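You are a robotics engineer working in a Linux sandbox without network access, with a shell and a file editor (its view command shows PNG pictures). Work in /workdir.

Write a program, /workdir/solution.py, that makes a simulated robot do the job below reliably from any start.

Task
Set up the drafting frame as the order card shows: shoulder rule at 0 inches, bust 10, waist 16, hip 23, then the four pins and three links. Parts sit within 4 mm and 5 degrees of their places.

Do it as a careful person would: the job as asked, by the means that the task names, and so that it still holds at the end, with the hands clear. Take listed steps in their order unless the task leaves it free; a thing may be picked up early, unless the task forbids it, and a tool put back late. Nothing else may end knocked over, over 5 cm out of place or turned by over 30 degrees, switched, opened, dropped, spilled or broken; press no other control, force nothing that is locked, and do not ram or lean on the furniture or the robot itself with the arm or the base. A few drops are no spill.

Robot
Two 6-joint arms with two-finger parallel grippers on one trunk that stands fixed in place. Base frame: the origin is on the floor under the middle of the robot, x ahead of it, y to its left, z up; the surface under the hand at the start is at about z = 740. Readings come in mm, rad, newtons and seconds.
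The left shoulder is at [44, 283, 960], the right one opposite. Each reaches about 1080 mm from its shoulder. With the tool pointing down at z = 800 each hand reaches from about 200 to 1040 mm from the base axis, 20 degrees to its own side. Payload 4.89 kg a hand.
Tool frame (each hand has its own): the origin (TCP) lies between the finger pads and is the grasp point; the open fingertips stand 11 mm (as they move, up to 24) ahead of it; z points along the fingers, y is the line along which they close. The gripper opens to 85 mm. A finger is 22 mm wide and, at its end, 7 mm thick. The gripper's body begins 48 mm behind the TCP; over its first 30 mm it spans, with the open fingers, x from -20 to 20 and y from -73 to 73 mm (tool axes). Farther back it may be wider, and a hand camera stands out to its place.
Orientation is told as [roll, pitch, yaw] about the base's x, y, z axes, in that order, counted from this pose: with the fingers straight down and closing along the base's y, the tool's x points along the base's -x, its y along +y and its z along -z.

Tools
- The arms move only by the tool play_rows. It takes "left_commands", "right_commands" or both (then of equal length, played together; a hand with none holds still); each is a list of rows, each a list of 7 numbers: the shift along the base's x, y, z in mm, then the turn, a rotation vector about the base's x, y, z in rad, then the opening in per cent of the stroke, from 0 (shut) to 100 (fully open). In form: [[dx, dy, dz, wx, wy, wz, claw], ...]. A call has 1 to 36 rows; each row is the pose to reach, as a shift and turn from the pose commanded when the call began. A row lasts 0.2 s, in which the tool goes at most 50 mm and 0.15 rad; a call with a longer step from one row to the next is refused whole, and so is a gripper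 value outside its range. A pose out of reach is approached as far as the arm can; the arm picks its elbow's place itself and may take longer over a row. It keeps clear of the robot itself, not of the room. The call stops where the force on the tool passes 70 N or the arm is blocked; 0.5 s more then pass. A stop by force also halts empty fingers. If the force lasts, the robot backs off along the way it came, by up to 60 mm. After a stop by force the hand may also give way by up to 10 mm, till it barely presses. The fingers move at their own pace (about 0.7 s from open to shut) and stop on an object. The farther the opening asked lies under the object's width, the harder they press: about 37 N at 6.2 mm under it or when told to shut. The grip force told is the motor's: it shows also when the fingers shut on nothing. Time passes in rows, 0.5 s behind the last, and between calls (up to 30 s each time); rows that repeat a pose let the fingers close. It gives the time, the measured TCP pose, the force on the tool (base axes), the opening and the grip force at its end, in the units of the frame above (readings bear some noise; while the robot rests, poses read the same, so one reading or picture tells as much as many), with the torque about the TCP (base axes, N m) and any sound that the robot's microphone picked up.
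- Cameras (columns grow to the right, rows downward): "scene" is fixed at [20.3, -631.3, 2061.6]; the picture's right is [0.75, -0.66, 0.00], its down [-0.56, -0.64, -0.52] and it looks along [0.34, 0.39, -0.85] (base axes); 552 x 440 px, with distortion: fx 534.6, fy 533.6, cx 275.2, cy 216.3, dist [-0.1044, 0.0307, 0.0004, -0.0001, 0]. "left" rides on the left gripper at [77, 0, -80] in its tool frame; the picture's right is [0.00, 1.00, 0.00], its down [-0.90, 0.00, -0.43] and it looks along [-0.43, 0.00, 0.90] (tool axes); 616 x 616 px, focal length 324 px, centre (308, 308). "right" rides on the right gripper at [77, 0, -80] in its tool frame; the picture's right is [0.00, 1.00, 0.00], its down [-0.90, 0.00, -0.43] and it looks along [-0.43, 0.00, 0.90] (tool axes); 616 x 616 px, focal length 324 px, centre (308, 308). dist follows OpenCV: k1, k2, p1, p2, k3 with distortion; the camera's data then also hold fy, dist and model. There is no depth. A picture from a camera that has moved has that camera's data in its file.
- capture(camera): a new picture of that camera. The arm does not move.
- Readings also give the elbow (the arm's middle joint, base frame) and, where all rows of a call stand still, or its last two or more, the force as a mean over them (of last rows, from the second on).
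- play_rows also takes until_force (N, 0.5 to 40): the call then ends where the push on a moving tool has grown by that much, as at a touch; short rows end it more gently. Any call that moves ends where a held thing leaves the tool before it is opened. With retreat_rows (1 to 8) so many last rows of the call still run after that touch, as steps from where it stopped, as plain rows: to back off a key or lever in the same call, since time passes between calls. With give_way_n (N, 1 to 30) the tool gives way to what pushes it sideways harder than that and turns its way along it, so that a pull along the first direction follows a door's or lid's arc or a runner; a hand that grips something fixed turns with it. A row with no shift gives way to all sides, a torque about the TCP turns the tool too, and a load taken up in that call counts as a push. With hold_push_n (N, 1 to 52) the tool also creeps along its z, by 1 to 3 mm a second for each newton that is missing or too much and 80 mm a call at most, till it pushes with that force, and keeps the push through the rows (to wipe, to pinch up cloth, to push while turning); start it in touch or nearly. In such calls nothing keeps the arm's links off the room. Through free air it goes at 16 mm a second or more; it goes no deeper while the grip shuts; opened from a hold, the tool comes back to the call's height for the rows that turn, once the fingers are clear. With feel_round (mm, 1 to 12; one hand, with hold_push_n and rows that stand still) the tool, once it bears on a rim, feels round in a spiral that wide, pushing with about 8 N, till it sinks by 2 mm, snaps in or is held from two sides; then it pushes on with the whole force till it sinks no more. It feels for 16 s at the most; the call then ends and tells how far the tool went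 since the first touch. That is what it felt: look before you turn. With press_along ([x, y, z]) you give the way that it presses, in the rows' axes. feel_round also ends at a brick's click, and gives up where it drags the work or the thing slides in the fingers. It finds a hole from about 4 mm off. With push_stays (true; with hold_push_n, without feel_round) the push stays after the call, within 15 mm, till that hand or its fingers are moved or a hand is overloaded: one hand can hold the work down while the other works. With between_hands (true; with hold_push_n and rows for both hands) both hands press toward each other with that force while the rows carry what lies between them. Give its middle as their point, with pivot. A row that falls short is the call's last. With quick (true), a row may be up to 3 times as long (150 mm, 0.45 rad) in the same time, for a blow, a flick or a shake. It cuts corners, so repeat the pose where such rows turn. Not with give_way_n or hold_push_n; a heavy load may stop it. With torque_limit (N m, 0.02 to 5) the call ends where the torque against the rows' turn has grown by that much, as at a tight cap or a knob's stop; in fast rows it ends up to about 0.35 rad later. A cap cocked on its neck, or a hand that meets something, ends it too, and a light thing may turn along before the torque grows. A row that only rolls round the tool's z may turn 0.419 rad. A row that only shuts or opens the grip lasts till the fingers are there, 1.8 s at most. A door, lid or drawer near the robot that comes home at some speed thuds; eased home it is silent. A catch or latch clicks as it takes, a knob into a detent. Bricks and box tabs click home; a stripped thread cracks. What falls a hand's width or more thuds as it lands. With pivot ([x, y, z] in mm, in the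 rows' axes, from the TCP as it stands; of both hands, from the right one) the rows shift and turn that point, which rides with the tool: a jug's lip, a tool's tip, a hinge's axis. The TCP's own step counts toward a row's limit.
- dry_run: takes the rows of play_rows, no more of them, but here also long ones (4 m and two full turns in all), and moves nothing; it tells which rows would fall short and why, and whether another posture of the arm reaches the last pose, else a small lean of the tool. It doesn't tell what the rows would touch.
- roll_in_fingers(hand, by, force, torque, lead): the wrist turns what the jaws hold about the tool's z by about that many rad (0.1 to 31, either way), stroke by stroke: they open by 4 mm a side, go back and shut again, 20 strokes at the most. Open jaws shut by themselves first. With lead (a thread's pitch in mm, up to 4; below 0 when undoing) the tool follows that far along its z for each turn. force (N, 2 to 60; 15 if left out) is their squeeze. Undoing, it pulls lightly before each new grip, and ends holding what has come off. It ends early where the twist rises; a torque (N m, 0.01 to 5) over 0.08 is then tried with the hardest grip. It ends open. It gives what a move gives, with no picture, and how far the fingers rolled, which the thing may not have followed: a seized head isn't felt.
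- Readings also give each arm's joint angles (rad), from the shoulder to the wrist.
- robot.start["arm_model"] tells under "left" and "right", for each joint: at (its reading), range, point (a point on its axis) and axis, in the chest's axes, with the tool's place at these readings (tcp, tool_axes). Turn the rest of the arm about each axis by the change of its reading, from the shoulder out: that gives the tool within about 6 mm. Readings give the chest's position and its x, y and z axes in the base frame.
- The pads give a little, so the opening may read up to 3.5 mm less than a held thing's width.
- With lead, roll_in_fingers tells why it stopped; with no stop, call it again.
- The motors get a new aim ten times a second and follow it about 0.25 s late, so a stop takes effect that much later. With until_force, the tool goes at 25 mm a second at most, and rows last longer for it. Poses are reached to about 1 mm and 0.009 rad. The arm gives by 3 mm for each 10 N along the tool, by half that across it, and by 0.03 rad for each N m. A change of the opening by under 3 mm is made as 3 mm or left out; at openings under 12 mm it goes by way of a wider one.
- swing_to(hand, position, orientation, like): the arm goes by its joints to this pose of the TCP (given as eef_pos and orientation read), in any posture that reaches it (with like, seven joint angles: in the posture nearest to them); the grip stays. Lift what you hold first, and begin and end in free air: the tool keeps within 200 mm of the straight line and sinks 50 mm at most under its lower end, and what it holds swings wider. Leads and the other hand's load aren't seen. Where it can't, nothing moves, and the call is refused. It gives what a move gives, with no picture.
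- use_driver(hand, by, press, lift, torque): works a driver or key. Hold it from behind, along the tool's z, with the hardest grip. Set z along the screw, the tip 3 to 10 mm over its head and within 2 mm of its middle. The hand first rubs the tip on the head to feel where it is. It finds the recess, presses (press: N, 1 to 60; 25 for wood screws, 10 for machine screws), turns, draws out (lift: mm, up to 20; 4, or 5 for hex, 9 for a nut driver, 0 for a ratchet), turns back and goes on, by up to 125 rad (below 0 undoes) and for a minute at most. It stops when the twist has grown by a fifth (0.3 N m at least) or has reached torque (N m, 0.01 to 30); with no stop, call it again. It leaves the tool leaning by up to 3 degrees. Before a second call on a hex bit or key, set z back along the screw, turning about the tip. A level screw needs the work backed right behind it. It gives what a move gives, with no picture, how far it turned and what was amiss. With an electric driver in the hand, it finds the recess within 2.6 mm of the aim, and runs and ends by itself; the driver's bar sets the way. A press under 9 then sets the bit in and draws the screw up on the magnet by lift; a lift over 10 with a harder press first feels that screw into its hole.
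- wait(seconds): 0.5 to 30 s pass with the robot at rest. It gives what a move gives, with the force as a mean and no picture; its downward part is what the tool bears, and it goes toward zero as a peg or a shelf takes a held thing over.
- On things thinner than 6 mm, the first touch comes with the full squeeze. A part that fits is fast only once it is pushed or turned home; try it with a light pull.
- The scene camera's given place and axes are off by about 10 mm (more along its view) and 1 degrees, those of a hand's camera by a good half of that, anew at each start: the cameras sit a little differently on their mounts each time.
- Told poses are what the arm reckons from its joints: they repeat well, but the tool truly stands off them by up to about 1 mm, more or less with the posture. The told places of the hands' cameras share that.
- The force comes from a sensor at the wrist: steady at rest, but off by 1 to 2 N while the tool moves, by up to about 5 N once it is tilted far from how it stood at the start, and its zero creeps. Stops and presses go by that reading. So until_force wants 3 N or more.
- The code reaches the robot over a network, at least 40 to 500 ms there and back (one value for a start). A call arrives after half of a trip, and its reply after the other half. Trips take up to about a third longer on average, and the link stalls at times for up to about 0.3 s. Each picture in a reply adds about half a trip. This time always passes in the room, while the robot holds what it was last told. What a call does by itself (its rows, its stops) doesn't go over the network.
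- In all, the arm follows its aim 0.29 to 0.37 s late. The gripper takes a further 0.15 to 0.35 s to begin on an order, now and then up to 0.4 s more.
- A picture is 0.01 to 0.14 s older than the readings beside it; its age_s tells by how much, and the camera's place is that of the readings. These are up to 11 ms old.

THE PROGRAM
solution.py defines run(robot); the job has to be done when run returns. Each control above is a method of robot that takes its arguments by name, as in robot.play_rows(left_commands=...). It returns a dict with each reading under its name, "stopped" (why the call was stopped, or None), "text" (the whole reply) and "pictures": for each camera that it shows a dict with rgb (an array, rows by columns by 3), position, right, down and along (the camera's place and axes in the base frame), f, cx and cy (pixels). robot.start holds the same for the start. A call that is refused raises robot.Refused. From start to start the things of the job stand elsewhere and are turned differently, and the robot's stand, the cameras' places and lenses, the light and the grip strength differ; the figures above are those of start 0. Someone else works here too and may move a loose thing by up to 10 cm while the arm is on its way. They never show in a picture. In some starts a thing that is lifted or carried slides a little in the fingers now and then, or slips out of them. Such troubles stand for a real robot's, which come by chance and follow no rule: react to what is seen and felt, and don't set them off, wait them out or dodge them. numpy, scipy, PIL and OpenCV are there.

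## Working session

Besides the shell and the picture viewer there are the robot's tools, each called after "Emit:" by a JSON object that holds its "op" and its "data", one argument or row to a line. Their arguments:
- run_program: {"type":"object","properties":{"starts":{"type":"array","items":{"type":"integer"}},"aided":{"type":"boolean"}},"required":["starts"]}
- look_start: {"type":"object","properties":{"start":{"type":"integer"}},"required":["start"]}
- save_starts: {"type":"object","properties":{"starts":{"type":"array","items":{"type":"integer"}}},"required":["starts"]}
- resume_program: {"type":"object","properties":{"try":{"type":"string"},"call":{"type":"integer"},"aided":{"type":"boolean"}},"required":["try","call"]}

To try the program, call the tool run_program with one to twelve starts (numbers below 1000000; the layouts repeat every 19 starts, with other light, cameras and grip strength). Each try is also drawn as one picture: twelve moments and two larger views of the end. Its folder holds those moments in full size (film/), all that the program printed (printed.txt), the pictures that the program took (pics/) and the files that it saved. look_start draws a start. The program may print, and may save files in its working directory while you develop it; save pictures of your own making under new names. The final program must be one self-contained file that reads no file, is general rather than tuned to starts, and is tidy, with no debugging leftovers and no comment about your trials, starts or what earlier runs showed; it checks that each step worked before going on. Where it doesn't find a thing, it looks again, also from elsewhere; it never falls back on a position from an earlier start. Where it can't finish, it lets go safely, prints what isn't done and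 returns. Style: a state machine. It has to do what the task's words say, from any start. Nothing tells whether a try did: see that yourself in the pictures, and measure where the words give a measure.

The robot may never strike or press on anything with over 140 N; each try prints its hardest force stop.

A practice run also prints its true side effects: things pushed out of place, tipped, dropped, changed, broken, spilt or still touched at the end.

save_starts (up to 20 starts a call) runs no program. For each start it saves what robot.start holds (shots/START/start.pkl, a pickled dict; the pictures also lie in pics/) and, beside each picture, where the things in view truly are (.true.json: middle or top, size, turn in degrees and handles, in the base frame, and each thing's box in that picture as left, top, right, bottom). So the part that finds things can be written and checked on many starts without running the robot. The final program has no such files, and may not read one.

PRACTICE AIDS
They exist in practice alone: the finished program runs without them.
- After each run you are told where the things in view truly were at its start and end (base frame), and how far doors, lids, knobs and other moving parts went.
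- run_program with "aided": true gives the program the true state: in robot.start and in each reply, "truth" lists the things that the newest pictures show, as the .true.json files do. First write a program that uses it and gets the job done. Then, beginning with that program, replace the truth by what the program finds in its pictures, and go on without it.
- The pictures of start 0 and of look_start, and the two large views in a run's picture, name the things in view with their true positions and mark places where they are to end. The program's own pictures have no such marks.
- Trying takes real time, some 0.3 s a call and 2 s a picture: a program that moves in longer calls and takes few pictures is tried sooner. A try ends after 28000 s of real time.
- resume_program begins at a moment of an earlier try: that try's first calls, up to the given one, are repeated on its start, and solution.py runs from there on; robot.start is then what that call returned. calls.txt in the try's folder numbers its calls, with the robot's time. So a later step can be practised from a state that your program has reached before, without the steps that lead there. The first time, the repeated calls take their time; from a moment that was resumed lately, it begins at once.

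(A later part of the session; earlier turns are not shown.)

```bash
cd /workdir && cat src/e_plan.py
```

```text
# ------------------------------------------------------------------ planning

# A grip is the tool's pose in the part's frame, with the opening on the way in and out.
# Only a grip that lets the camera see the holes can be used to fit a part in its place.
# Where the fingers stand out under the part, it has to be let go so much short of its seat,
# and a part that was taken on edge is let go so far rolled.
Grip = namedtuple("Grip", "pose width gap cost for_fitting short roll", defaults=[0.0, 0.0])

# A site is a pose for a part, the thing by which it is found, and how far the part sinks in.
Site = namedtuple("Site", "pose anchor entry")

Move = namedtuple("Move", "cost arm grip pick site place")

STAGING_COST = 6.0
VEER = 18 * DEGREE


def low_corner(width, lean):
    """The pad's lowest corner from the TCP, in a level frame with the camera on its -x side."""
    return moved(pointing_down(0, lean), (PAD_HALF * np.sign(lean), 0, fingertip(width)))


def grips_across(part, holds):
    """Grips across a rule or link at holds (x, yaw, lean, cost, for_fitting), more or less deep and wide."""
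    half = part.shape.half
    width = 2 * half[1]
    grips = []
    for (x, yaw, lean, cost, for_fitting), (clear, room, extra) in itertools.product(
            holds, ((1.5, 16, 0.0), (1.5, 8, 1.0), (3.5, 12, 1.0), (5.0, 8, 2.5))):
        corner = low_corner(width, lean)
        tool = shift(x - fingertip(width) * np.sin(lean), 0, clear - half[2] - corner[2])
        grips.append(Grip(tool @ pointing_down(yaw, lean), width, width + room, cost + extra, for_fitting))
    return grips


def slab_grips(part):
    if part.kind == "rule":
        near = RULE_STUD_HOLES[0] + 85
        holds = [(near, 0, 0, 0.0, True), (near + 14, 0, 0, 0.6, True), (near - 14, 0, 0, 0.8, True)]
        holds += [(x, yaw, 0, 1.0 + abs(x) / 100, False) for x in (0, -45, 45, -90, 90) for yaw in (0, np.pi)]
    else:
        holds = [(min(0, from_end - part.shape.half[0]), 0, lean * DEGREE, cost, True)
                 for from_end, lean, cost in ((95, 0, 0.0), (105, -12, 0.6), (119, -22, 1.4), (70, 0, 0.8))]
        holds += [(x, 0, 0, 1.0 + abs(x) / 100, False) for x in (0, 30, 60)]
    return grips_across(part, holds)


def rolled_grips(part):
    """Upright grips that only shift a rule or link which has rolled onto an edge; let go, it falls flat."""
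    x, y, z = part.shape.half
    roll = np.arctan2(part.pose[2, 1], part.pose[2, 2])
    if abs(roll) < 8 * DEGREE:
        return []
    width, depth = np.abs(spin("x", roll)[1:3, 1:3]) @ (y, z) * (2, 1)
    let_go = np.clip(roll, -50 * DEGREE, 50 * DEGREE)
    grips = []
    for share, yaw, (clear, room, cost) in itertools.product(
            (0, -0.3, 0.3, -0.6, 0.6), (0, np.pi), ((1.5, 14, 2.0), (4.0, 8, 3.5))):
        tool = shift(share * x) @ spin("x", -roll) @ shift(z=fingertip(width) + clear - depth) @ pointing_down(yaw)
        hand, margins = hand_points(round(width + room))
        lowest = min((moved(spin("x", let_go) @ tool, hand)[:, 2] - margins).min() - 0.5,
                     moved(spin("x", let_go), outline_points(part))[:, 2].min())
        grips.append(Grip(tool, width, width + room, cost + 2 * abs(share), False, -lowest - z, let_go))
    return [grip for grip in grips if grip.short < 30]


def pin_grips():
    """Grips on the collar: from above, leaning for more reach, and aslant for a lying pin."""
    width, low = 2 * PIN_RADIUS, 1.3 - PIN_COLLAR
    holds = [(0, (x, 0, low), 0.15 * abs(x)) for x in (0, -4, 4)] + [(0, (0, 0, low + 3.5), 2.0)]
    holds += [(lean, (-5 * np.sign(lean), 0, low), cost)
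              for lean, cost in ((15, 1.0), (26, 1.8), (-15, 2.0), (-26, 4.0))]
    holds += [(-60, (4.0 + 0.8 * step, 0, -8.0 - 0.5 * step), 4.0 + 0.8 * step) for step in range(3)]
    grips = []
    for (lean, corner, cost), (room, extra) in itertools.product(holds, ((16, 0.0), (8, 1.0))):
        tool = shift(*(corner - low_corner(width, lean * DEGREE))) @ pointing_down(0, lean * DEGREE)
        grips.append(Grip(tool, width, width + room, cost + extra, lean > -45, max(0.0, low - corner[2])))
    return grips


def lying_pin_grips():
    """Grips that only shift a lying or leaning pin: across its collar or a shaft, or from end to end.

    Where there is little room, the fingers open less and dip less far below the pin's axis.
    """
    length, middle = PIN_LONG + PIN_SHORT, (PIN_LONG - PIN_SHORT) / 2
    holds = [(2 * PIN_RADIUS, shift(x), abs(x) / 5) for x in (0, -7, 7)]
    holds += [(2 * PIN_RADIUS, spin("y", lean * DEGREE), 1.0 + abs(lean) / 20) for lean in (-40, -20, 20, 40)]
    holds += [(PIN_SHAFT, shift(x) @ spin("y", np.sign(x) * lean * DEGREE), cost + lean / 20)
              for x, cost in ((20, 2.5), (29, 3.5), (-19, 4.5)) for lean in (0, 20, 40)]
    holds += [(length, shift(middle, y) @ spin("z", np.pi / 2), 3.0 + abs(y) / 5) for y in (0, -5, 5)]
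    manners = ((5.5, 14, 0.0), (5.5, 7, 1.0), (2.0, 10, 1.5), (-0.5, 10, 3.0), (-3.0, 10, 6.0))
    grips = []
    for (width, frame, cost), (dip, room, extra), yaw in itertools.product(holds, manners, (0, np.pi)):
        if dip > 0 or width == 2 * PIN_RADIUS:
            tool = spin("y", -np.pi / 2) @ frame @ shift(z=fingertip(width) - dip) @ pointing_down(yaw)
            grips.append(Grip(tool, width, width + room, cost + extra, False, 9 * abs(frame[0, 2])))
    return grips


def grips_on(part):
    """The usual grips on a part, and those that only serve to get it out of the way in which it lies."""
    if part.kind == "pin":
        return pin_grips(), lying_pin_grips() if part.pose[2, 2] < 0.9 else []
    return slab_grips(part), rolled_grips(part)


def shoves(part, ahead):
    """Ways to shift a part with shut fingers: a pivot, a step from it, and fingertip poses with their costs.

    A pin is pushed from behind.  A rule or link is pressed from above, and dragged or swung about one end.
    """
    if part.kind == "pin":
        for angle in ahead + np.arange(16) * np.pi / 8:
            frame = shift(*place_of(part.pose)) @ spin("z", angle)
            x, y, z = moved(inverse(frame) @ part.pose, outline_points(part)).T
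            tips = [(frame @ shift(x[(np.abs(y - aside) < 14) & (z > height)].min() - 15, aside, height),
                     cost + abs(aside) / 8)
                    for height, cost in ((-4.5, 0.0), (0.0, 0.5), (3.8, 1.5)) for aside in (0, -3, 3, -7, 7)]
            yield from ((frame, (length, 0, 0, 0, 0, 0), tips) for length in (30, 55, 90, 130, 170, 210))
    else:
        frame, (end, _, top) = levelled(part.pose), part.shape.half
        for way in (-1, 1):
            tips = [(placed_at(frame, moved(part.pose, (way * x, 0, top))), cost)
                    for x, cost in ((end - 35, 0.0), (end - 70, 1.0))]
            yield from ((frame @ shift(-way * end), (0, 0, 0, 0, 0, turn), tips) for turn in (-0.4, -0.2, 0.2, 0.4))
            yield from ((frame, (length, 0, 0, 0, 0, 0), tips) for length in (-110, -60, 60, 110))


def like_poses(part, pose):
    """The poses that a part's symmetry makes alike."""
    count = {"rule": 1, "link": 2, "pin": 24}[part.kind]
    if part.kind == "pin" and abs(pose[2, 2]) < 0.7:
        across = unit(np.cross([0, 0, 1], pose[:3, 2]))
        pose = pose.copy()
        pose[:3, 0], pose[:3, 1] = np.cross(across, pose[:3, 2]), across
        count = 2
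    return [pose @ spin("z", turn) for turn in np.arange(count) * 2 * np.pi / count]


def key_points(part):
    """The points of a part that have to meet studs, pins or a hole, in its own frame."""
    if part.kind == "pin":
        return np.array([(0, 0, -PIN_SHORT)])
    x, _, z = part.shape.half
    xs = RULE_STUD_HOLES if part.kind == "rule" else (LINK_OVERHANG - x, x - LINK_OVERHANG)
    return np.array([(u, 0, -z) for u in xs])


def misfit(part, pose, goal):
    """How far a part's key points lie beside their places, and how far above them."""
    points = key_points(part)
    away = moved(pose, points) - moved(goal, points)
    if part.kind == "link":
        away -= np.outer(np.clip(away @ goal[:3, 0], -2, 2), goal[:3, 0])
    return np.linalg.norm(away[:, :2], axis=1).max(), away[:, 2].max()


def outline_points(part):
    """Points all over a part, in its own frame."""
    return np.vstack([moved(box.pose, surface_points(CORNERS.reshape(2, 2, 2, 3) * box.half, 8.0))
                      for box in part.shape.boxes(np.eye(4))])


def boxes_near(boxes, points, margin):
    low, high = points.min(axis=0) - margin, points.max(axis=0) + margin
    spans = [np.abs(box.pose[:3, :3]) @ box.half for box in boxes]
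    return [box for box, span in zip(boxes, spans)
            if (box.pose[:3, 3] + span > low).all() and (box.pose[:3, 3] - span < high).all()]


def hand_is_clear(tool, gaps, boxes, wider):
    for gap in gaps:
        points, room = hand_points(round(gap))
        points = moved(tool, points)
        if (depth_outside(boxes_near(boxes, points, 15), points, wider) < room).any():
            return False
    return True


class Planner:
    """Chooses arms, grips, stopping places and ways through the air."""

    def __init__(self, bench, arms):
        self.bench, self.arms = bench, arms

    def hold_at(self, arm, part, pose, grip, boxes):
        """The cheapest way for an arm to hold a part at a pose: (cost, the part's pose) or None."""
        options = []
        for like in like_poses(part, pose):
            tool = like @ grip.pose
            spare = min(arm.spare_reach(tool), arm.spare_reach(raised(tool, 55)))
            if spare > 6:
                options.append((1.5 * ramp(spare, 50, 6) + 0.1 * arm.posture(tool)[1] ** 2, like))
        best = None
        for cost, like in sorted(options, key=lambda option: option[0]):
            if best and cost > best[0]:
                break
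            for wider, extra in ((4.0, 0.0), (0.7, 1.0)):
                if hand_is_clear(like @ grip.pose, (grip.gap, grip.width), boxes, wider):
                    best = min(best or (np.inf,), (cost + extra, like), key=lambda option: option[0])
                    break
        return best

    def can_put(self, arm, part, tool, width):
        """Whether a tool pose is safe, allowing for fingertips that touch down just before the part."""
        return (arm.spare_reach(tool) > -15
                and hand_is_clear(raised(tool, 6), (width,), self.bench.obstacles([part]), -1.0))

    def resting_sites(self, part):
        """Places on the board where a part can wait for another grip or for the other arm."""
        bench = self.bench
        if part.kind == "pin":
            wanted = [bench.rules[name].pose @ shift(x) for name, x in PIN_PLACES.items()]
            taken = wanted + [pin.pose for pin in bench.pins if pin.pose is not None]
            sites = [Site(pose, thing, PIN_SHORT - PIN_COLLAR) for thing, pose in bench.pin_holes()]
            sites += [Site(bench.board.pose @ shift(x, y, PIN_RADIUS) @ spin("z", yaw) @ spin("y", np.pi / 2), None, 0.0)
                      for x, y in ((-30, 165), (-30, -203)) for yaw in np.arange(8) * np.pi / 4]
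            return [site for site in sites if all(distance(site.pose, other) > 30 for other in taken)]
        sites = []
        for x, y in itertools.product((-50, 0, 50), (-150, -40, 60, 160)):
            pose = bench.board.pose @ shift(x, y) @ spin("z", np.pi / 2)
            heights = bench.floor_under(footprint(part, pose @ shift(y=-6)), [part])
            heights = np.maximum(heights, bench.floor_under(footprint(part, pose @ shift(y=6)), [part]))
            bearing = np.flatnonzero(heights > heights.max() - 1.5) / len(heights)
            if bearing.min() < 0.38 and bearing.max() > 0.62 and heights.max() < pose[2, 3] + RULE_SIZE[2] + 2:
                pose = raised(pose, heights.max() - pose[2, 3] + part.shape.half[2])
                sites += [Site(pose @ spin("z", turn), None, 0.0) for turn in (0, np.pi)[:1 + (part.kind == "rule")]]
        return sites

    def plan(self, part, goal, shunned=(), detour=False):
        """The first move of the cheapest chain of up to three that brings a part to its goal, or None.

        The move bears the cost of the whole chain.  Shunned grips have been tried without success.
        With a detour, the part is put down on the way if that can be done.
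        """
        boxes = self.bench.obstacles([part])
        usual, makeshift = grips_on(part)
        grips, sites = usual + makeshift, [goal, *self.resting_sites(part)]

        @functools.lru_cache(maxsize=None)
        def hold(number, side, kind, short):
            pose = part.pose if number is None else sites[number].pose @ spin("x", grips[kind].roll)
            found = self.hold_at(self.arms[side], part, raised(pose, short), grips[kind], boxes)
            return found and (found[0], raised(found[1], -short))

        def shunning(side, grip):
            return 0.25 * sum(1 + np.allclose(grip.pose, tried) for other, tried in shunned
                              if other == side and np.allclose(grip.pose[:3, :3], tried[:3, :3])) ** 2

        @functools.lru_cache(maxsize=None)
        def best_move(source, target):
            best = None
            kinds = np.argsort([grip.cost for grip in (grips if source is None else usual)])
            for kind, side in itertools.product(kinds, self.arms):
                grip = grips[kind]
                if (best and grip.cost > best.cost) or (target == 0 and not grip.for_fitting):
                    continue
                pick = hold(source, side, kind, 0.0)
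                place = pick and hold(target, side, kind, grip.short)
                if place:
                    cost = grip.cost + pick[0] + place[0] + distance(pick[1], place[1]) / 1000
                    cost += shunning(side, grip) if source is None else 0.0
                    if not best or cost < best.cost:
                        best = Move(cost, self.arms[side], grip, pick[1], sites[target], place[1])
            return best

        chains = []
        for stops in range(3):
            if chains and min(move.cost for move in chains) < STAGING_COST * stops + 3:
                break
            for way in itertools.permutations(range(1, len(sites)), stops):
                moves = list(itertools.takewhile(bool, map(best_move, (None, *way), (*way, 0))))
                if len(moves) > stops:
                    extra = STAGING_COST * (stops or 5 * detour)
                    chains.append(moves[0]._replace(cost=sum(move.cost for move in moves) + extra))
            if chains and stops:
                break
        return min(chains, key=lambda move: move.cost, default=None)

    def pinch(self, rule, pose, name):
        """A grip far from the studs by which a rule can be pinched into a pose: (arm, grip) or None."""
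        boxes = self.bench.obstacles([rule])
        grips = grips_across(rule, [(x, 0, 0, abs(x - PIN_PLACES[name]) / 100, False) for x in range(-10, 151, 20)])
        options = [(grip.cost + hold[0] + distance(pose, shift(*arm.base)) / 300, arm, grip)
                   for arm in self.arms.values() for grip in grips if grip.gap > grip.width + 10
                   for hold in [self.hold_at(arm, rule, pose, grip, boxes)] if hold]
        return min(options, key=lambda option: option[0])[1:] if options else None

    def crowding(self, part, motions):
        """How hemmed in a part would lie after some motions; without bounds if it had to climb on the way."""
        bench = self.bench
        if part.kind == "pin":
            bottom = place_of(part.pose)[None] - (0, 0, PIN_RADIUS)
        else:
            bottom = footprint(part, part.pose, narrower=2.5)
        points = np.array([moved(motion, bottom) for motion in motions])
        rise = (bench.floor_under(points.reshape(-1, 3), [part]).reshape(len(motions), -1) - points[..., 2]).max(axis=1)
        end = motions[-1] @ part.pose
        x = moved(inverse(bench.board.pose), place_of(end))[0]
        if (rise - np.minimum.accumulate(rise)).max() > 2.5 or abs(x - 15) > BOARD_SIZE[0] / 2 + 25:
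            return np.inf
        if part.kind == "pin":
            around = place_of(end) + [(u, v, 0) for u, v in itertools.product(np.linspace(-28, 28, 9), repeat=2)]
            steps = bench.floor_under(around, [part]) - (bottom[0, 2] + rise[-1])
            hemmed = 14 * np.mean(steps > 2.5) + 4 * np.mean(steps < -2.5)
        else:
            boxes, grips = bench.obstacles([part]), sorted(sum(grips_on(part), []), key=lambda grip: grip.cost)
            hemmed = next((grip.cost for grip in grips for arm in self.arms.values()
                           if self.hold_at(arm, part, end, grip, boxes)), 12.0)
        return hemmed + 3 * ramp(x, -100, -180)

    def nudge(self, part, tried):
        """The best way to shift a part into the open: the arm, its poses and the part's new place; or None.

        Ways are shunned that lead to places to which it was to go before, or that press it over an edge.
        """
        boxes, options = self.bench.obstacles([part]), []
        for pivot, step, tips in shoves(part, heading(self.bench.board.pose)):
            length = abs(step[0]) + 2 * RULE_SIZE[0] * abs(step[5]) / 3
            motions = [pivot @ twist(share * np.array(step)) @ inverse(pivot)
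                       for share in np.linspace(0, 1, int(length / 10) + 2)]
            end = place_of(motions[-1] @ part.pose)
            cost = self.crowding(part, motions) + length / 70 + 3 * sum(np.linalg.norm(end - old) < 25 for old in tried)
            for tip, extra in tips if cost < np.inf else ():
                floor = self.bench.floor_under(np.array([place_of(motion @ tip) for motion in motions]), [part])
                tipping = part.kind != "pin" and floor.min() < floor[0] - 4
                options.append((cost + extra + 6 * tipping, motions, tip, end))
        for _, motions, tip, end in sorted(options, key=lambda option: option[0]):
            for yaw in np.array([0, 2, 1, 3][:4 if part.kind == "pin" else 2]) * np.pi / 2:
                way = [motion @ tip @ shift(z=fingertip(0)) @ pointing_down(yaw) for motion in motions]
                spare, arm = max(((min(map(arm.spare_reach, (raised(way[0], 45), way[0], raised(way[-1], 45)))), arm)
                                  for arm in self.arms.values()), key=lambda option: option[0])
                if spare > 6 and all(hand_is_clear(tool, [0], boxes, 0.3) for tool in way):
                    return arm, way, end
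        return None

    def veers(self, part, poses, turn):
        """Choices of extra yaw for the start and the end of a carry.

        A long part travels askew to the board: should it fall, it cannot wedge beside a rule or in a gap.
        """
        if part is None or part.kind == "pin":
            return [(0.0, 0.0)]
        in_line = np.array([abs(np.sin(heading(pose) - heading(self.bench.board.pose))) < 0.3 for pose in poses])
        veer = in_line * np.copysign(VEER, turn) * (1, -1 if abs(turn) > 2 * VEER else 1)
        return [veer, -veer, 0 * veer][:3 if in_line.any() else 1]

    def route(self, arm, goal, part=None, held=None):
        """Poses that lead up, across and down to a goal, clear of all that is known; or None."""
        start = arm.commanded()
        points = hand_points(int(round(arm.gap() / 8) * 8))[0][::2]
        if part:
            points = np.vstack([points, moved(held, outline_points(part))])
        else:
            held = np.eye(4)
        boxes = self.bench.obstacles([part])
        (yaw_from, tilt_from), (yaw_to, tilt_to) = arm.yaw_and_tilt(start), arm.yaw_and_tilt(goal)
        first, last = place_of(start @ held), place_of(goal @ held)
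        count = int(max(np.linalg.norm(last - first) / 15, abs(yaw_to - yaw_from) / 0.1,
                        np.linalg.norm(tilt_to - tilt_from) / 0.1)) + 2
        inward = unit((arm.base - (first + last) / 2) * (1, 1, 0))
        clear = 9.0 if part else 25.0
        veers = self.veers(part if count > 5 else None, (start @ held, goal @ held), yaw_to - yaw_from)
        for veer, bulge, height in itertools.product(veers, (0, 50, 110, 180), (42, 55, 70, 90, 120)):
            stages = [(0.0, veer[0] * k / 3) for k in range(3) if veer[0]]
            stages += [(share, np.interp(share, (0, 1), veer)) for share in np.linspace(0, 1, count)]
            stages += [(1.0, veer[1] * k / 3) for k in (2, 1, 0) if veer[1]]
            way = []
            for number, (share, extra) in enumerate(stages):
                tool = (twist([0, 0, 0, *(tilt_from + share * (tilt_to - tilt_from))])
                        @ pointing_down(yaw_from + share * (yaw_to - yaw_from) + extra))
                place = first + share * (last - first) + bulge * np.sin(np.pi * share) * inward
                tool = placed_at(tool, place - place_of(tool @ held))
                lift = max(0.0, self.bench.table() + height + (0 if part else 30) - moved(tool, points)[:, 2].min())
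                tool = raised(tool, lift)
                swept, from_end = moved(tool, points), min(number, len(stages) - 1 - number)
                room = depth_outside(boxes_near(boxes, swept, clear), swept).min()
                if room < clear * min(1.0, 0.1 + from_end / 3) or (from_end and arm.spare_reach(tool) < 0):
                    break
                way.append(tool)
            else:
                return way + [goal]
        return None
```

```bash
cd /workdir && cat src/d_bench.py; cat dev.py stress.py tmp/params.py mis.sh ln.sh
```

```text
# ------------------------------------------------------------------ the things on the bench

class Thing:
    """A part or a fixture; its pose is None as long as it is not known."""

    def __init__(self, name, kind, shape, pose=None):
        self.name, self.kind, self.shape, self.pose = name, kind, shape, pose
        self.placed = False

    def boxes(self):
        return [] if self.pose is None else self.shape.boxes(self.pose)


def footprint(part, pose, narrower=0.0):
    """Points all over the underside of a rule or link."""
    x, y, z = part.shape.half - (narrower, narrower, 0)
    return moved(pose, [(u, v, -z) for u in np.linspace(-x, x, 65) for v in (-y, 0, y)])


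def colour_share(part, views, pose):
    """How much of a rule's or link's outline has its colour, in the view that shows most of that."""
    masks = [view.open & view.outline(moved(pose, (part.shape.half - 1) * CORNERS)) for view in views]
    return max((part.shape.colour(view.image) * mask).sum() / max(mask.sum(), 300) for view, mask in zip(views, masks))


def pin_spread(pose, far):
    """How far off the pose of a pin at rest may be, in its own axes; a lying pin's x points down."""
    if abs(pose[2, 2]) > 0.7:
        return far, far, 0.5, 0.003, 0.003, 0.001
    return 0.5, far, far, 0.1 * far, 0.003, 0.001


def silhouette_overlap(view, gold, counted, pose):
    """Common and joint area of a pin's outline and the gold around it; uncounted pixels weigh little."""
    hulls = [pixels for _, pixels in PIN.hulls(view, pose)]
    if not view.sees(place_of(pose)[None])[0]:
        return 0, 0
    pixels, depth = view.project(place_of(pose))
    radius = int(34 * view.focal / depth)
    left, top = np.maximum(pixels.astype(int) - radius, 0)
    window = np.s_[top:int(pixels[1]) + radius, left:int(pixels[0]) + radius]
    drawn = np.zeros(gold[window].shape, np.uint8)
    for hull in hulls:
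        cv2.fillConvexPoly(drawn, np.round(8 * (hull - (left, top))).astype(np.int32), 1, shift=3)
    untold = drawn & ~counted[window] & ~gold[window]
    return (drawn & gold[window]).sum(), (drawn | gold[window]).sum() - 0.7 * untold.sum()


def unlikeness(view, box, top):
    """How much each pixel on the top of a rule differs in colour from what is usual around it."""
    rows, columns = np.nonzero(top)
    colours, unlike = view.image[rows, columns], np.zeros(top.shape)
    spots = view.on_level(np.column_stack([columns, rows]), box.pose[2, 3] + box.half[2])
    stretch = np.round(moved(inverse(box.pose), spots)[:, 0] / 15)
    for number in np.unique(stretch):
        own, usual = stretch == number, np.median(colours[np.abs(stretch - number) < 5], axis=0)
        unlike[rows[own], columns[own]] = np.linalg.norm(colours[own] - usual, axis=1) / np.linalg.norm(usual)
    return unlike


def climb(pose, worth):
    """Search around a pin's pose, ever more closely, for one that is worth more."""
    chance = np.random.default_rng(0)
    for spread in (1.0, 0.8, 0.6, 0.45, 0.3, 0.2):
        steps = spread * chance.normal(0, (4, 4, 4, 0.5, 0.5, 0), (36, 6))
        pose = max([pose] + [pose @ twist(step) for step in steps], key=worth)
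    return pose


class Bench:
    """What is known of the things on the table, and how to find them in pictures."""

    def __init__(self):
        self.board = Thing("board", "fixture", BOARD)
        self.rule_tray = Thing("rule tray", "fixture", RULE_TRAY)
        self.link_tray = Thing("link tray", "fixture", LINK_TRAY)
        self.rules = {name: Thing(name + " rule", "rule", rule_shape(RULE_COLOURS[name])) for name in RULE_INCHES}
        spots = {name: (PIN_PLACES[name], station_y(inches)) for name, inches in RULE_INCHES.items()}
        self.links = {name: Thing(name + " link", "link", link_shape(np.hypot(*np.subtract(spots[a], spots[b]))))
                      for name, a, b, _ in LINK_ORDER}
        self.pins = []
        self.empty_places = []

    # What stands in the way

    def table(self):
        return NOMINAL_TABLE if self.board.pose is None else self.board.pose[2, 3] - BOARD_SIZE[2]

    def slabs(self):
        return [*self.rules.values(), *self.links.values()]

    def things(self):
        return [self.board, self.rule_tray, self.link_tray, *self.slabs(), *self.pins]

    def part_boxes(self, without=()):
        return [box for part in self.slabs() + self.pins if part not in without for box in part.boxes()]

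    def supports(self, without=()):
        return self.board.boxes() + self.rule_tray.boxes() + self.link_tray.boxes() + self.part_boxes(without)

    def blockers(self, without=()):
        """What can hide an edge; the trays are sunk a little, so as not to hide what lies on them."""
        trays = self.rule_tray.boxes() + self.link_tray.boxes()
        return [Box(raised(box.pose, -1.5), box.half) for box in trays] + self.part_boxes(without)

    def card(self):
        """The room behind the board in which the order card stands."""
        return Box(self.board.pose @ shift(*CARD_FOOT) @ spin("y", CARD_LEAN) @ shift(100, 0, 130),
                   np.array([100.0, CARD_HALF_WIDTH, 180.0]))

    def obstacles(self, without=()):
        """Everything to keep clear of, with the table and the card."""
        boxes = self.supports(without) + [Box(shift(z=self.table() - 200), np.array([3e3, 3e3, 200]))]
        return boxes if self.board.pose is None else boxes + [self.card()]

    def floor_under(self, points, without=()):
        """The height of whatever is uppermost at the places of some points."""
        heights = np.full(len(points), self.table())
        for box in self.supports(without):
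            top = box.pose[2, 3] + np.abs(box.pose[2, :3]) @ box.half
            level = np.column_stack([points[:, :2], np.full(len(points), box.pose[2, 3])])
            heights = np.where(depth_outside([box], level) < 0, np.maximum(heights, top), heights)
        return heights

    def settled(self, part, pose):
        """How a rule or link would come to rest if it were lowered at a pose: with its middle as low as can be."""
        pose = levelled(pose)
        points = footprint(part, pose, narrower=1.5)
        plane = np.column_stack([moved(inverse(pose), points)[:, :2], np.ones(len(points))])
        along, across, height = linprog((0, 0, 1), -plane, -self.floor_under(points, [part]), bounds=(None, None)).x
        return (raised(pose, height + part.shape.half[2] - pose[2, 3])
                @ spin("y", -np.arctan(along)) @ spin("x", np.arctan(across)))

    def pin_holes(self):
        """Each hole that can take a pin: the thing that it is in, and the seated pin's pose."""
        holes = [(self.link_tray, x, y) for x, y in LINK_TRAY_HOLES]
        holes += [(rule, x, 0) for rule in self.rules.values() for x in RULE_PIN_HOLES.values()]
        return [(thing, thing.pose @ shift(x, y, thing.shape.half[2] + PIN_COLLAR))
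                for thing, x, y in holes if thing.pose is not None]

    def lies_free(self, part):
        """Whether a part could slide: it is not in a hole or on the studs."""
        if part.kind == "pin":
            return all(distance(part.pose, pose) > 5 for _, pose in self.pin_holes())
        within = inverse(self.board.pose) @ part.pose
        return abs(within[1, 3]) > station_y(0) + 20 or within[2, 3] > 8 or footprint(part, within)[:, 0].min() > STUD_X[1]

    def lies_at_pin(self, link):
        """Whether a loose link hides one of the pins that have been put in."""
        pins = [place_of(pin.pose) for pin in self.pins if pin.placed]
        return link.pose is not None and bool((depth_outside(link.boxes(), np.reshape(pins, (-1, 3))) < 25).any())

    def barren_places(self):
        """Where the hand has twice come for nothing."""
        return [place for place, other in itertools.combinations(self.empty_places, 2)
                if np.linalg.norm(place - other) < 12]

    # Finding the fixtures

    def spot_cloth(self, views):
        """The board's rough pose from the colour of its cloth, or None."""
        chart = Chart((720, 0, NOMINAL_TABLE + BOARD_SIZE[2]), (400, 650), 4.0)
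        value, seen = chart.merge(views, is_cloth)
        value = cv2.morphologyEx(value, cv2.MORPH_CLOSE, np.ones((7, 7), np.uint8))
        size = np.ptp(CLOTH_X), np.ptp(CLOTH_Y)
        score, pose = find_rectangles(chart, value, seen, size, np.arange(-20, 21, 2) * DEGREE,
                                      band=30, coverage=0.5)[0]
        return pose @ shift(-np.mean(CLOTH_X), -np.mean(CLOTH_Y)) if score > 0.6 else None

    def find_board(self, views, guess):
        """The board's pose, if both the ends and the ticks of its scale bear it out, or None."""
        guess = fit(ROUGH_BOARD, views, guess, (10, 0.1, 0.5, 0.001, 0.001, 0.03), 25).pose
        fits = [fit(BOARD, views, guess @ shift(y=y), (2, 3, 0.5, 0.001, 0.001, 0.01), 3)
                for y in np.arange(-32, 33, 4)]
        best = max(fits, key=lambda found: found.support("ticks") + found.support("end"))
        good = best.support("ticks") > 0.15 and min(best.support("end"), best.support("scale")) > 0.4
        return levelled(best.pose) if good else None

    def find_tray(self, tray, views, centre):
        size = 2 * tray.shape.half
        chart = Chart((*centre[:2], self.table() + size[2]), (300, 300), 3.0)
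        value, seen = chart.merge(views, is_tray)
        on_board = depth_outside(self.board.boxes(), chart.points.reshape(-1, 3) * (1, 1, 0)
                                 + (0, 0, self.table() + 1), wider=5) < 0
        value[on_board.reshape(value.shape)] = 0
        angles = heading(self.board.pose) + np.arange(-30, 31, 2) * DEGREE
        score, pose = find_rectangles(chart, value, seen, size, angles, band=15, coverage=0.6)[0]
        found = fit(tray.shape, views, raised(pose, -size[2] / 2), (8, 8, 0.1, 0.001, 0.001, 0.04), 10,
                    self.part_boxes() + self.board.boxes())
        if score > 0.5 and found.support() > 0.4:
            tray.pose = levelled(found.pose)

    # Finding the parts

    def refit(self, part, views, guess, spread, reach, **options):
        return fit(part.shape, views, guess, spread, reach, self.blockers([part]), **options)

    def refit_at_rest(self, part, views, guess, reach):
        """Fit a loose part near a guess.

        A rule or link is taken to lie as it would settle, or as it was guessed, unless a free fit is much better.
        """
        if part.kind == "pin":
            return self.refit(part, views, guess, pin_spread(guess, reach), reach)
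        fits = [(bonus, self.refit(part, views, guess, (reach, reach, 3, roll, 0.03, 0.02), reach))
                for bonus, roll in ((0.0, 0.15), (0.04, 0.003))]
        for bonus, pose, far in ((0.07, guess, reach), (0.1, self.settled(part, guess), reach),
                                 (0.1, self.settled(part, fits[0][1].pose), 2.5)):
            if abs(pose[2, 3] - guess[2, 3]) < 10:
                fits.append((bonus, self.refit(part, views, pose, (far, far, 0.4, 0.003, 0.002, 0.02), far)))
        return max(fits, key=lambda item: item[0] + part.shape.evidence(item[1]))[1]

    def slab_places(self, part, views, centre, height):
        """Where the views show a strip of a part's colour and size, at a height above the table."""
        size = 2 * part.shape.half
        chart = Chart((*centre[:2], self.table() + height), (330, 330), 2.0)
        value, seen = chart.merge(views, part.shape.colour)
        value *= moved(inverse(self.board.pose), chart.points)[..., 0] > TABLE_FRONT
        places = find_rectangles(chart, value, seen, size, np.arange(0, 180, 2.5) * DEGREE, count=4)
        return [raised(pose, -size[2] / 2) for score, pose in places if score > max(0.15, 0.5 * places[0][0])]

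    def fit_slab(self, part, views, place, rolls):
        """Fit a rule or link to a strip: its sides first, then its ends."""
        shape = part.shape
        fits = [fit(shape, views, place @ spin("x", roll), (0.1, 6, 6, 0.15 if roll else 0.003, 0.04, 0.04), 9)
                for roll in rolls]
        fits += [fit(shape, views, self.settled(part, place @ shift(y=y)), (0.1, 4, 0.5, 0.003, 0.003, 0.03), 5)
                 for y in (-6, 0, 6) if rolls == [0]]
        best = max(fits, key=Fit.merit)
        if best.support("side") < 0.45:
            return best
        turns = (0, np.pi) if part.kind == "rule" else (0,)
        best = max((fit(shape, views, best.pose @ shift(x) @ spin("z", turn), (6, 2, 2, 0.003, 0.02, 0.02), 6)
                    for x in range(-40, 41, 8) for turn in turns), key=Fit.merit)
        return self.refit_at_rest(part, views, best.pose, 4)

    def find_slab(self, part, views, centre, thorough):
        """Look for a rule or a link around a place; returns its pose, or None.

        A thorough search also finds a part that has fallen onto others, or has rolled onto an edge.
        Links differ only in their lengths, so both ends have to be seen while another link is missing.
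        """
        others = [link for link in self.links.values() if link is not part and part.kind == "link"]
        views = [view.without([box for link in others for box in link.boxes()]) for view in views]
        ends_needed = 1 + any(link.pose is None for link in others)

        def is_borne_out(found):
            like_shadow = part.kind == "link" and abs(found.pose[2, 2]) < 0.8
            evidence, merit = (0.78, 150) if like_shadow else (0.55, 80)
            return (part.shape.evidence(found) > evidence and found.merit() > merit
                    and sum(found.seen(end) > 11 and found.support(end) > 0.4 for end in ENDS) >= ends_needed
                    and (part.kind == "rule" or colour_share(part, views, found.pose) > 0.6)
                    and all(np.linalg.norm(place_of(found.pose) - place) > 8 for place in self.barren_places()))

        places = [pose for height in (20, 33, 46)[:1 + 2 * thorough]
                  for pose in self.slab_places(part, views, centre, height)]
        for rolls in ([0], [-0.4, 0.4, -0.8, 0.8, -1.5, 1.5])[:1 + thorough]:
            fits = list(filter(is_borne_out, (self.fit_slab(part, views, place, rolls) for place in places)))
            if fits:
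                pose = max(fits, key=lambda found: found.merit() * part.shape.evidence(found)).pose
                return pose if part.kind == "rule" or pose[2, 2] > 0 else pose @ spin("x", np.pi)
        return None

    def pin_guesses(self, view, pixel):
        """The ways in which a pin could rest where a view shows gold at a pixel."""
        attitudes = [(PIN_SHORT, np.eye(4))] + [
            (PIN_RADIUS, spin("z", yaw) @ spin("y", np.pi / 2)) for yaw in np.arange(32) * np.pi / 16]
        spots = np.array([view.on_level(pixel, self.table() + z) for z in (8, 20, 35)])
        solid = self.blockers(self.pins) + self.board.boxes()[:1]
        for level in {self.table(), *self.floor_under(spots, self.pins)}:
            for height, attitude in attitudes:
                middle = view.on_level(pixel, level + height + 2.5 * attitude[2, 2]) - 2.5 * attitude[:3, 2]
                if depth_outside(solid, middle[None] - (0, 0, 3))[0] > 0:
                    yield placed_at(attitude, middle)
        for _, pose in self.pin_holes():
            seen_at, depth = view.project(place_of(pose))
            if np.linalg.norm(seen_at - pixel) < 12 * view.focal / depth:
                yield pose

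    def gold_in(self, view):
        """Masks of the gold in a view that may be a loose pin, and of the pixels that tell either way.

        On the yellow rule only broad patches count that are clearly darker or brighter than the rule.
        """
        brass, glare = is_brass(view.image) > 0.4, is_glare(view.image) > 0.5
        free = view.open.copy()
        for pin, solid in itertools.product(self.pins, PIN.solids):
            free &= ~cv2.dilate(view.outline(moved(pin.pose, solid)), disc(7))
        gold, counted = cv2.erode(cv2.dilate(brass.astype(np.uint8), disc(7)), disc(5)), free & ~glare
        for box in self.rules["bust"].boxes():
            whole = view.outline(moved(box.pose, (box.half + 1.5) * CORNERS))
            top = view.outline(moved(box.pose, (box.half - (1, 1, 0)) * CORNERS[1::2])) & free
            unlike = unlikeness(view, box, top)
            gold = (gold & ~whole) | cv2.morphologyEx(top & (unlike > 0.27) & (brass | glare), cv2.MORPH_OPEN, disc(5))
            gold |= whole & ~top & cv2.morphologyEx(gold, cv2.MORPH_CLOSE, disc(15))
            counted = (counted & ~whole) | (top & (unlike < 0.13))
        return gold & free, counted

    def gold_spots(self, view, gold):
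        """The middles of the patches of gold that are about as thick as a pin."""
        thickness = cv2.distanceTransform(gold, cv2.DIST_L2, 3)
        _, labels, stats, middles = cv2.connectedComponentsWithStats(gold)
        for label in 1 + np.flatnonzero(stats[1:, cv2.CC_STAT_AREA] > 60):
            spot = view.on_level(middles[label], self.table() + 20)
            scale = view.focal / view.project(spot)[1]
            thick = thickness[labels == label].max() / scale
            if scale > 0.6 and 3.5 < thick < 15 and not hidden_by([self.card()], view.eye, spot[None])[0]:
                yield thick, view, middles[label], spot

    def find_pins(self, views):
        """The poses of the pins that the views show.

        A pin stands or lies level, unless it fits much better aslant, as when it leans on an edge.
        """
        golds, counted = zip(*map(self.gold_in, views))

        def likeness(pose):
            common, joint = np.sum([silhouette_overlap(*each, pose) for each in zip(views, golds, counted)], axis=0)
            return common / max(joint, 1)

        def merit(item):
            return likeness(item.pose) + PIN.evidence(item)

        found, blockers = [], self.blockers(self.pins)
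        settled = self.barren_places()
        patches = [patch for view, gold in zip(views, golds) for patch in self.gold_spots(view, gold)]
        for _, view, pixel, spot in sorted(patches, key=lambda patch: -patch[0]):
            if any(np.linalg.norm(np.cross(point - view.eye, unit(spot - view.eye))) < 11 for point in settled):
                continue
            guesses = sorted(self.pin_guesses(view, pixel), key=likeness, reverse=True)
            best = max((fit(PIN, views, guess, pin_spread(guess, 2.0), 3.5, blockers) for guess in guesses[:4]),
                       key=merit)
            if merit(best) < 1.5 and sum(other.sees(spot[None])[0] for other in views) > 1:
                unlike = {tuple(np.round(guess[:3, 2])): guess for guess in reversed(guesses)}
                aslant = max((fit(PIN, views, climb(guess, likeness), (2, 2, 2, 0.15, 0.15, 0.001), 3.5, blockers)
                              for guess in unlike.values()), key=merit)
                best = aslant if merit(aslant) > merit(best) + 0.12 else best
            if merit(best) > 1.05 and min(likeness(best.pose), PIN.evidence(best)) > PIN.enough:
                settled += [moved(best.pose, (0, 0, z)) for z in (-6, 6, 20)]
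                found.append(best.pose)
        return found

    def update_slabs(self, views, centre, wanted):
        """Bring what is known of the trays, rules and links up to date with views of a place.

        Rules are looked for while a rule is wanted, and links otherwise.
        """
        for tray, side in ((self.rule_tray, 1), (self.link_tray, -1)):
            if 380 < side * moved(inverse(self.board.pose), centre)[1] < 620:
                self.find_tray(tray, views, centre)
        for part in self.slabs():
            if not part.placed and part.pose is not None and views[0].sees(place_of(part.pose)[None])[0]:
                found = self.refit_at_rest(part, views, part.pose, 4)
                part.pose = found.pose if part.shape.evidence(found) > 0.5 else None
        sought = self.rules if wanted in self.rules.values() else self.links
        for part in sorted(sought.values(), key=lambda part: part is wanted):
            if part.pose is None:
                part.pose = self.find_slab(part, views, centre, thorough=part is wanted or part.kind == "rule")

    def update_pins(self, views, centre):
        """Find the loose pins around a place anew."""
        self.pins = [pin for pin in self.pins if pin.placed or (
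            pin.pose is not None and np.linalg.norm(place_of(pin.pose)[:2] - centre[:2]) > 200)]
        self.pins += [Thing("pin", "pin", PIN, pose) for pose in self.find_pins(views)]


# ======================= DEV HOOKS
import pickle, time, os, traceback
np.set_printoptions(suppress=True, linewidth=220, precision=2)
def pp(p): return 'None' if p is None else '%s r%s' % (np.round(p[:3,3],1), np.round(Rotation.from_matrix(p[:3,:3]).as_euler('xyz',degrees=True),1))
DEV = dict(n=0, truth=None, fits=[], job=None, stop=None)
_look = Arm.look
def look(self):
    robot = self.robot
    class R:
        def capture(s, camera):
            r = robot.capture(camera=camera); DEV['truth'] = r.get('truth'); DEV['pic'] = r['pictures'][camera]; return r
    self.robot = R()
    try: v = _look(self)
    finally: self.robot = robot
    DEV['n'] += 1; v.n = DEV['n']; job = DEV['job']
    pic = {k: x for k, x in DEV['pic'].items() if k != 'rgb'}
    pic['jpg'] = cv2.imencode('.png', DEV['pic']['rgb'])[1]
    pickle.dump(dict(pic=pic, told=v.told, corr=self.correction, gap=v.gap, tool=self.pose(), truth=DEV['truth'], side=self.side, state=DEV.get('state'),
                     step=job.step and job.step.name, held=job.held, part=job.part and job.part.name, target=job.target,
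                     things=[(t.name, t.pose, t.placed) for t in job.bench.things()]), open('v%03d.pkl' % v.n, 'wb'))
    print('   [view %d %s]' % (v.n, self.side))
    return v
Arm.look = look
_play = Arm.play
def play(self, poses, **o):
    r = _play(self, poses, **o)
    e = inverse(self.commanded()) @ self.pose()
    if r or o or DEV.get('state') in ('ALIGN', 'LOWER', 'GRASP', 'PRESS', 'NUDGE'):
        print('    play n=%d %s -> %s t=%.0f tcp %s err %s %s F %s gap %.1f' % (len(poses), o or '', r, self.reading['t'], np.round(place_of(self.pose()), 1), np.round(place_of(self.pose()) - place_of(poses[-1]), 1),
              np.round(1000 * turn_between(poses[-1], self.pose())), np.array(self.reading[self.side + '_contact_force']), self.gap()))
    return r
Arm.play = play
def fs(F): return ' '.join('%s:%d/%.2f' % (n, F.seen(n), F.support(n)) for n in np.unique(F.names))
_fit = fit
def fit(shape, views, *a, **k):
    F = _fit(shape, views, *a, **k); DEV['fits'].append((shape, views, F)); return F
def truth_of(name, near):
    key = {'pin': 'width pin', 'board': 'drafting board', 'rule tray': 'rule board', 'link tray': 'link board'}.get(name, name)
    c = [t for t in DEV['truth'] or [] if key in t['name']]
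    if not c or near is None: return ''
    t = min(c, key=lambda t: np.linalg.norm(np.array(t['centre']) - near[:3, 3]))
    return 'TRUE %s turn %s tilt %s' % (t['centre'], t.get('yaw'), t.get('tilt'))
def wrap(cls, name, after):
    f = getattr(cls, name)
    def g(self, *a, **k):
        DEV['fits'] = []; t = time.process_time(); r = 'EXC'
        try:
            r = f(self, *a, **k); return r
        finally:
            try: after(self, r, time.process_time() - t, *a)
            except Exception: traceback.print_exc()
    setattr(cls, name, g)
def best(): return DEV['fits'][0][2]
wrap(Job, 'measure_held', lambda s, r, t, v, *a: print('    held', r or '', pp(inverse(s.move.grip.pose) @ inverse(s.held) if 0 else s.move.grip.pose @ s.held), '| world', pp(s.arm.pose() @ s.held), '|', DEV['fits'] and fs(best()), DEV['fits'] and '%d/%.2f' % (len(DEV['fits']), max(s.part.shape.evidence(x[2]) for x in DEV['fits'])), truth_of(s.part.name, s.arm.pose() @ s.held)))
wrap(Job, 'site_in', lambda s, r, t, v, p: DEV['fits'] and print('    site', 'EXC' if isinstance(r, str) else pp(inverse(p) @ r), fs(best())))
_misfit = misfit
def misfit(part, a, b):
    r = _misfit(part, a, b); print('    misfit', np.round(r, 2), pp(inverse(b) @ a)); return r
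wrap(Job, 'note_skew', lambda s, r, t, n, v: print('    skew', n, '%.1f' % s.skew(n)))
def upd(s, r, t, *a):
    print('    update %.1fs' % t)
    for x in s.things():
        if x.pose is not None and not x.placed and x.kind != 'fixture': print('      ', x.name, pp(x.pose), x.pose[:3, 2] if x.kind == 'pin' else '', truth_of(x.name, x.pose))
wrap(Bench, 'update_slabs', upd); wrap(Bench, 'update_pins', upd)
wrap(Planner, 'plan', lambda s, r, t, part, *a: print('    plan %.1fs' % t, part.name, r if r is None or isinstance(r, str) else 'cost %.1f %s grip %s gap %d pick %s place %s entry %s' % (r.cost, r.arm.side, pp(r.grip.pose), r.grip.gap, pp(r.pick), pp(r.place), r.site.entry)))
wrap(Planner, 'nudge', lambda s, r, t, part, *a: print('nudge: %s' % part.name, r if r is None or isinstance(r, str) else '%s tip %s by %s' % (r[0].side, np.round(place_of(r[1][0]) - place_of(part.pose) - (0, 0, 23.7)), np.round(place_of(r[1][-1]) - place_of(r[1][0]))), pp(part.pose), '%.1fs' % t))
_calibrate = calibrate
def calibrate(v, s):
    r = _calibrate(v, s); print('    calib', len(v), pp(r[0]), r[1:]); return r
wrap(Bench, 'find_board', lambda s, r, t, *a: print('    board', pp(r), truth_of('board', r)))
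_refit = Bench.refit
def refit(self, part, views, *a, **k):
    F = _refit(self, part, views, *a, **k)
    if DEV.get('state') in ('APPROACH', 'VERIFY', 'INSPECT', 'STRAIGHTEN'): print('    refit', part.name, pp(F.pose), fs(F), truth_of(part.name, F.pose))
    return F
Bench.refit = refit
for st in State:
    if hasattr(Job, st.name.lower()):
        def mk(st, f):
            def g(self):
                DEV['state'] = st.name
                print('%s %s t=%.0f' % (st.name, self.step.name if self.step and st is not State.CHOOSE else '', self.arm.reading['t']))
                return f(self)
            return g
        setattr(Job, st.name.lower(), mk(st, getattr(Job, st.name.lower())))
def run(robot):
    import contextlib, re
    t = time.time()
    with open('log.txt', 'w', buffering=1) as f, contextlib.redirect_stdout(f):
        DEV['job'] = job = Job(robot)
        try: job.run()
        except Exception: print(traceback.format_exc())
        print('real', time.time() - t, 'cpu', time.process_time())
    for line in open('log.txt'):
        if re.match(r'[a-z][a-z ]*: |Not done|The |Traceback|\w*Error', line): print(re.sub(r'stopped in row \d+ |; the commanded.*', '', line.strip())[:90])

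# ======================= STRESS: drop parts on purpose to practise the recovery
SP = dict(rule=0.0, pin=0.0, link=0.0)
_carry = Job.carry
def carry(self):
    rng = DEV.setdefault('rng', np.random.default_rng(int(abs(self.bench.board.pose[0, 3]) * 1000) + SEED))
    n = DEV.setdefault('drops', {})
    if n.get(self.step.name, 0) >= MAXD or rng.random() > SP[self.part.kind] or distance(self.move.pick, self.move.place) < 60:
        return _carry(self)
    n[self.step.name] = n.get(self.step.name, 0) + 1
    self.target = self.move.place
    goal = raised(self.tool_at_target(), self.move.site.entry + HOVER + 4)
    way = self.planner.route(self.arm, goal, self.part, self.held)
    if way is None: raise Mishap('no free way')
    ys = np.array([moved(inverse(self.bench.board.pose), place_of(t @ self.held))[1] for t in way])
    w = np.ones(len(way))
    for y in [station_y(i) for i in RULE_INCHES.values()] + [-345, 345]: w += BIAS * (np.abs(ys - y) < 28)
    w[-1] = 0
    k = rng.choice(len(way), p=w / w.sum())
    print('drop: %s at y %.0f' % (self.step.name, ys[k]))
    self.check(self.arm.follow(way[:k + 1], 28.0, 0.1))
    self.arm.opening = self.move.grip.width + 14
    self.arm.play([way[k], way[k], way[min(k + 1, len(way) - 1)], way[min(k + 1, len(way) - 1)]])
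    self.step.last_seen, self.held, self.move = place_of(way[k] @ self.held), None, None
    self.step.mishaps -= 1
    raise Mishap('DROPPED')
Job.carry = carry

SP.update(rule=0.35, pin=0.35, link=0.35); SEED=1; MAXD=2; BIAS=0.7
#!/bin/bash
# mis.sh run : mishaps, plans and retries
for d in runs/$1*; do [ -f $d/log.txt ] && cp $d/log.txt $d/printed.txt; echo "== $d"; grep -nE "^[a-z][a-z ]*: |^STRAIGHTEN|^Not done|^The |Traceback|Error|TOUCH|force on the tool" $d/printed.txt | awk '!(/force on the tool changed/ && /until_force/) || /gap 20.0/ && 0 || !/err \[[^]]* [0-5]\.[0-9]?\]/' | sed 's/stopped in row \([0-9]*\) ([a-z]* hand): the force on the tool changed[^=]*t=/TOUCH\1 t=/; s/  */ /g' | cut -c1-${W:-170} | uniq -f1 | head -${N:-30}; done
#!/bin/bash
# ln.sh run from to (line numbers)
f=$(ls -d runs/$1*|head -1)/printed.txt
sed -n "$2,$3p" $f | grep -vE "play n=[0-9]*  -> None|^ +(board|rule tray|link tray|(long|medium|short) link) \[" | sed 's/stopped in row \([0-9]*\) ([a-z]* hand): the force on the tool changed[^=]*t=/TOUCH\1 t=/; s/  */ /g; s/\[ /[/g; s/TRUE/T/; s/-0\. /0 /g; s/\. / /g; s/\.\]/]/g; s/\.0,/,/g; s/\.0\]/]/g' | cut -c1-${W:-200}
```

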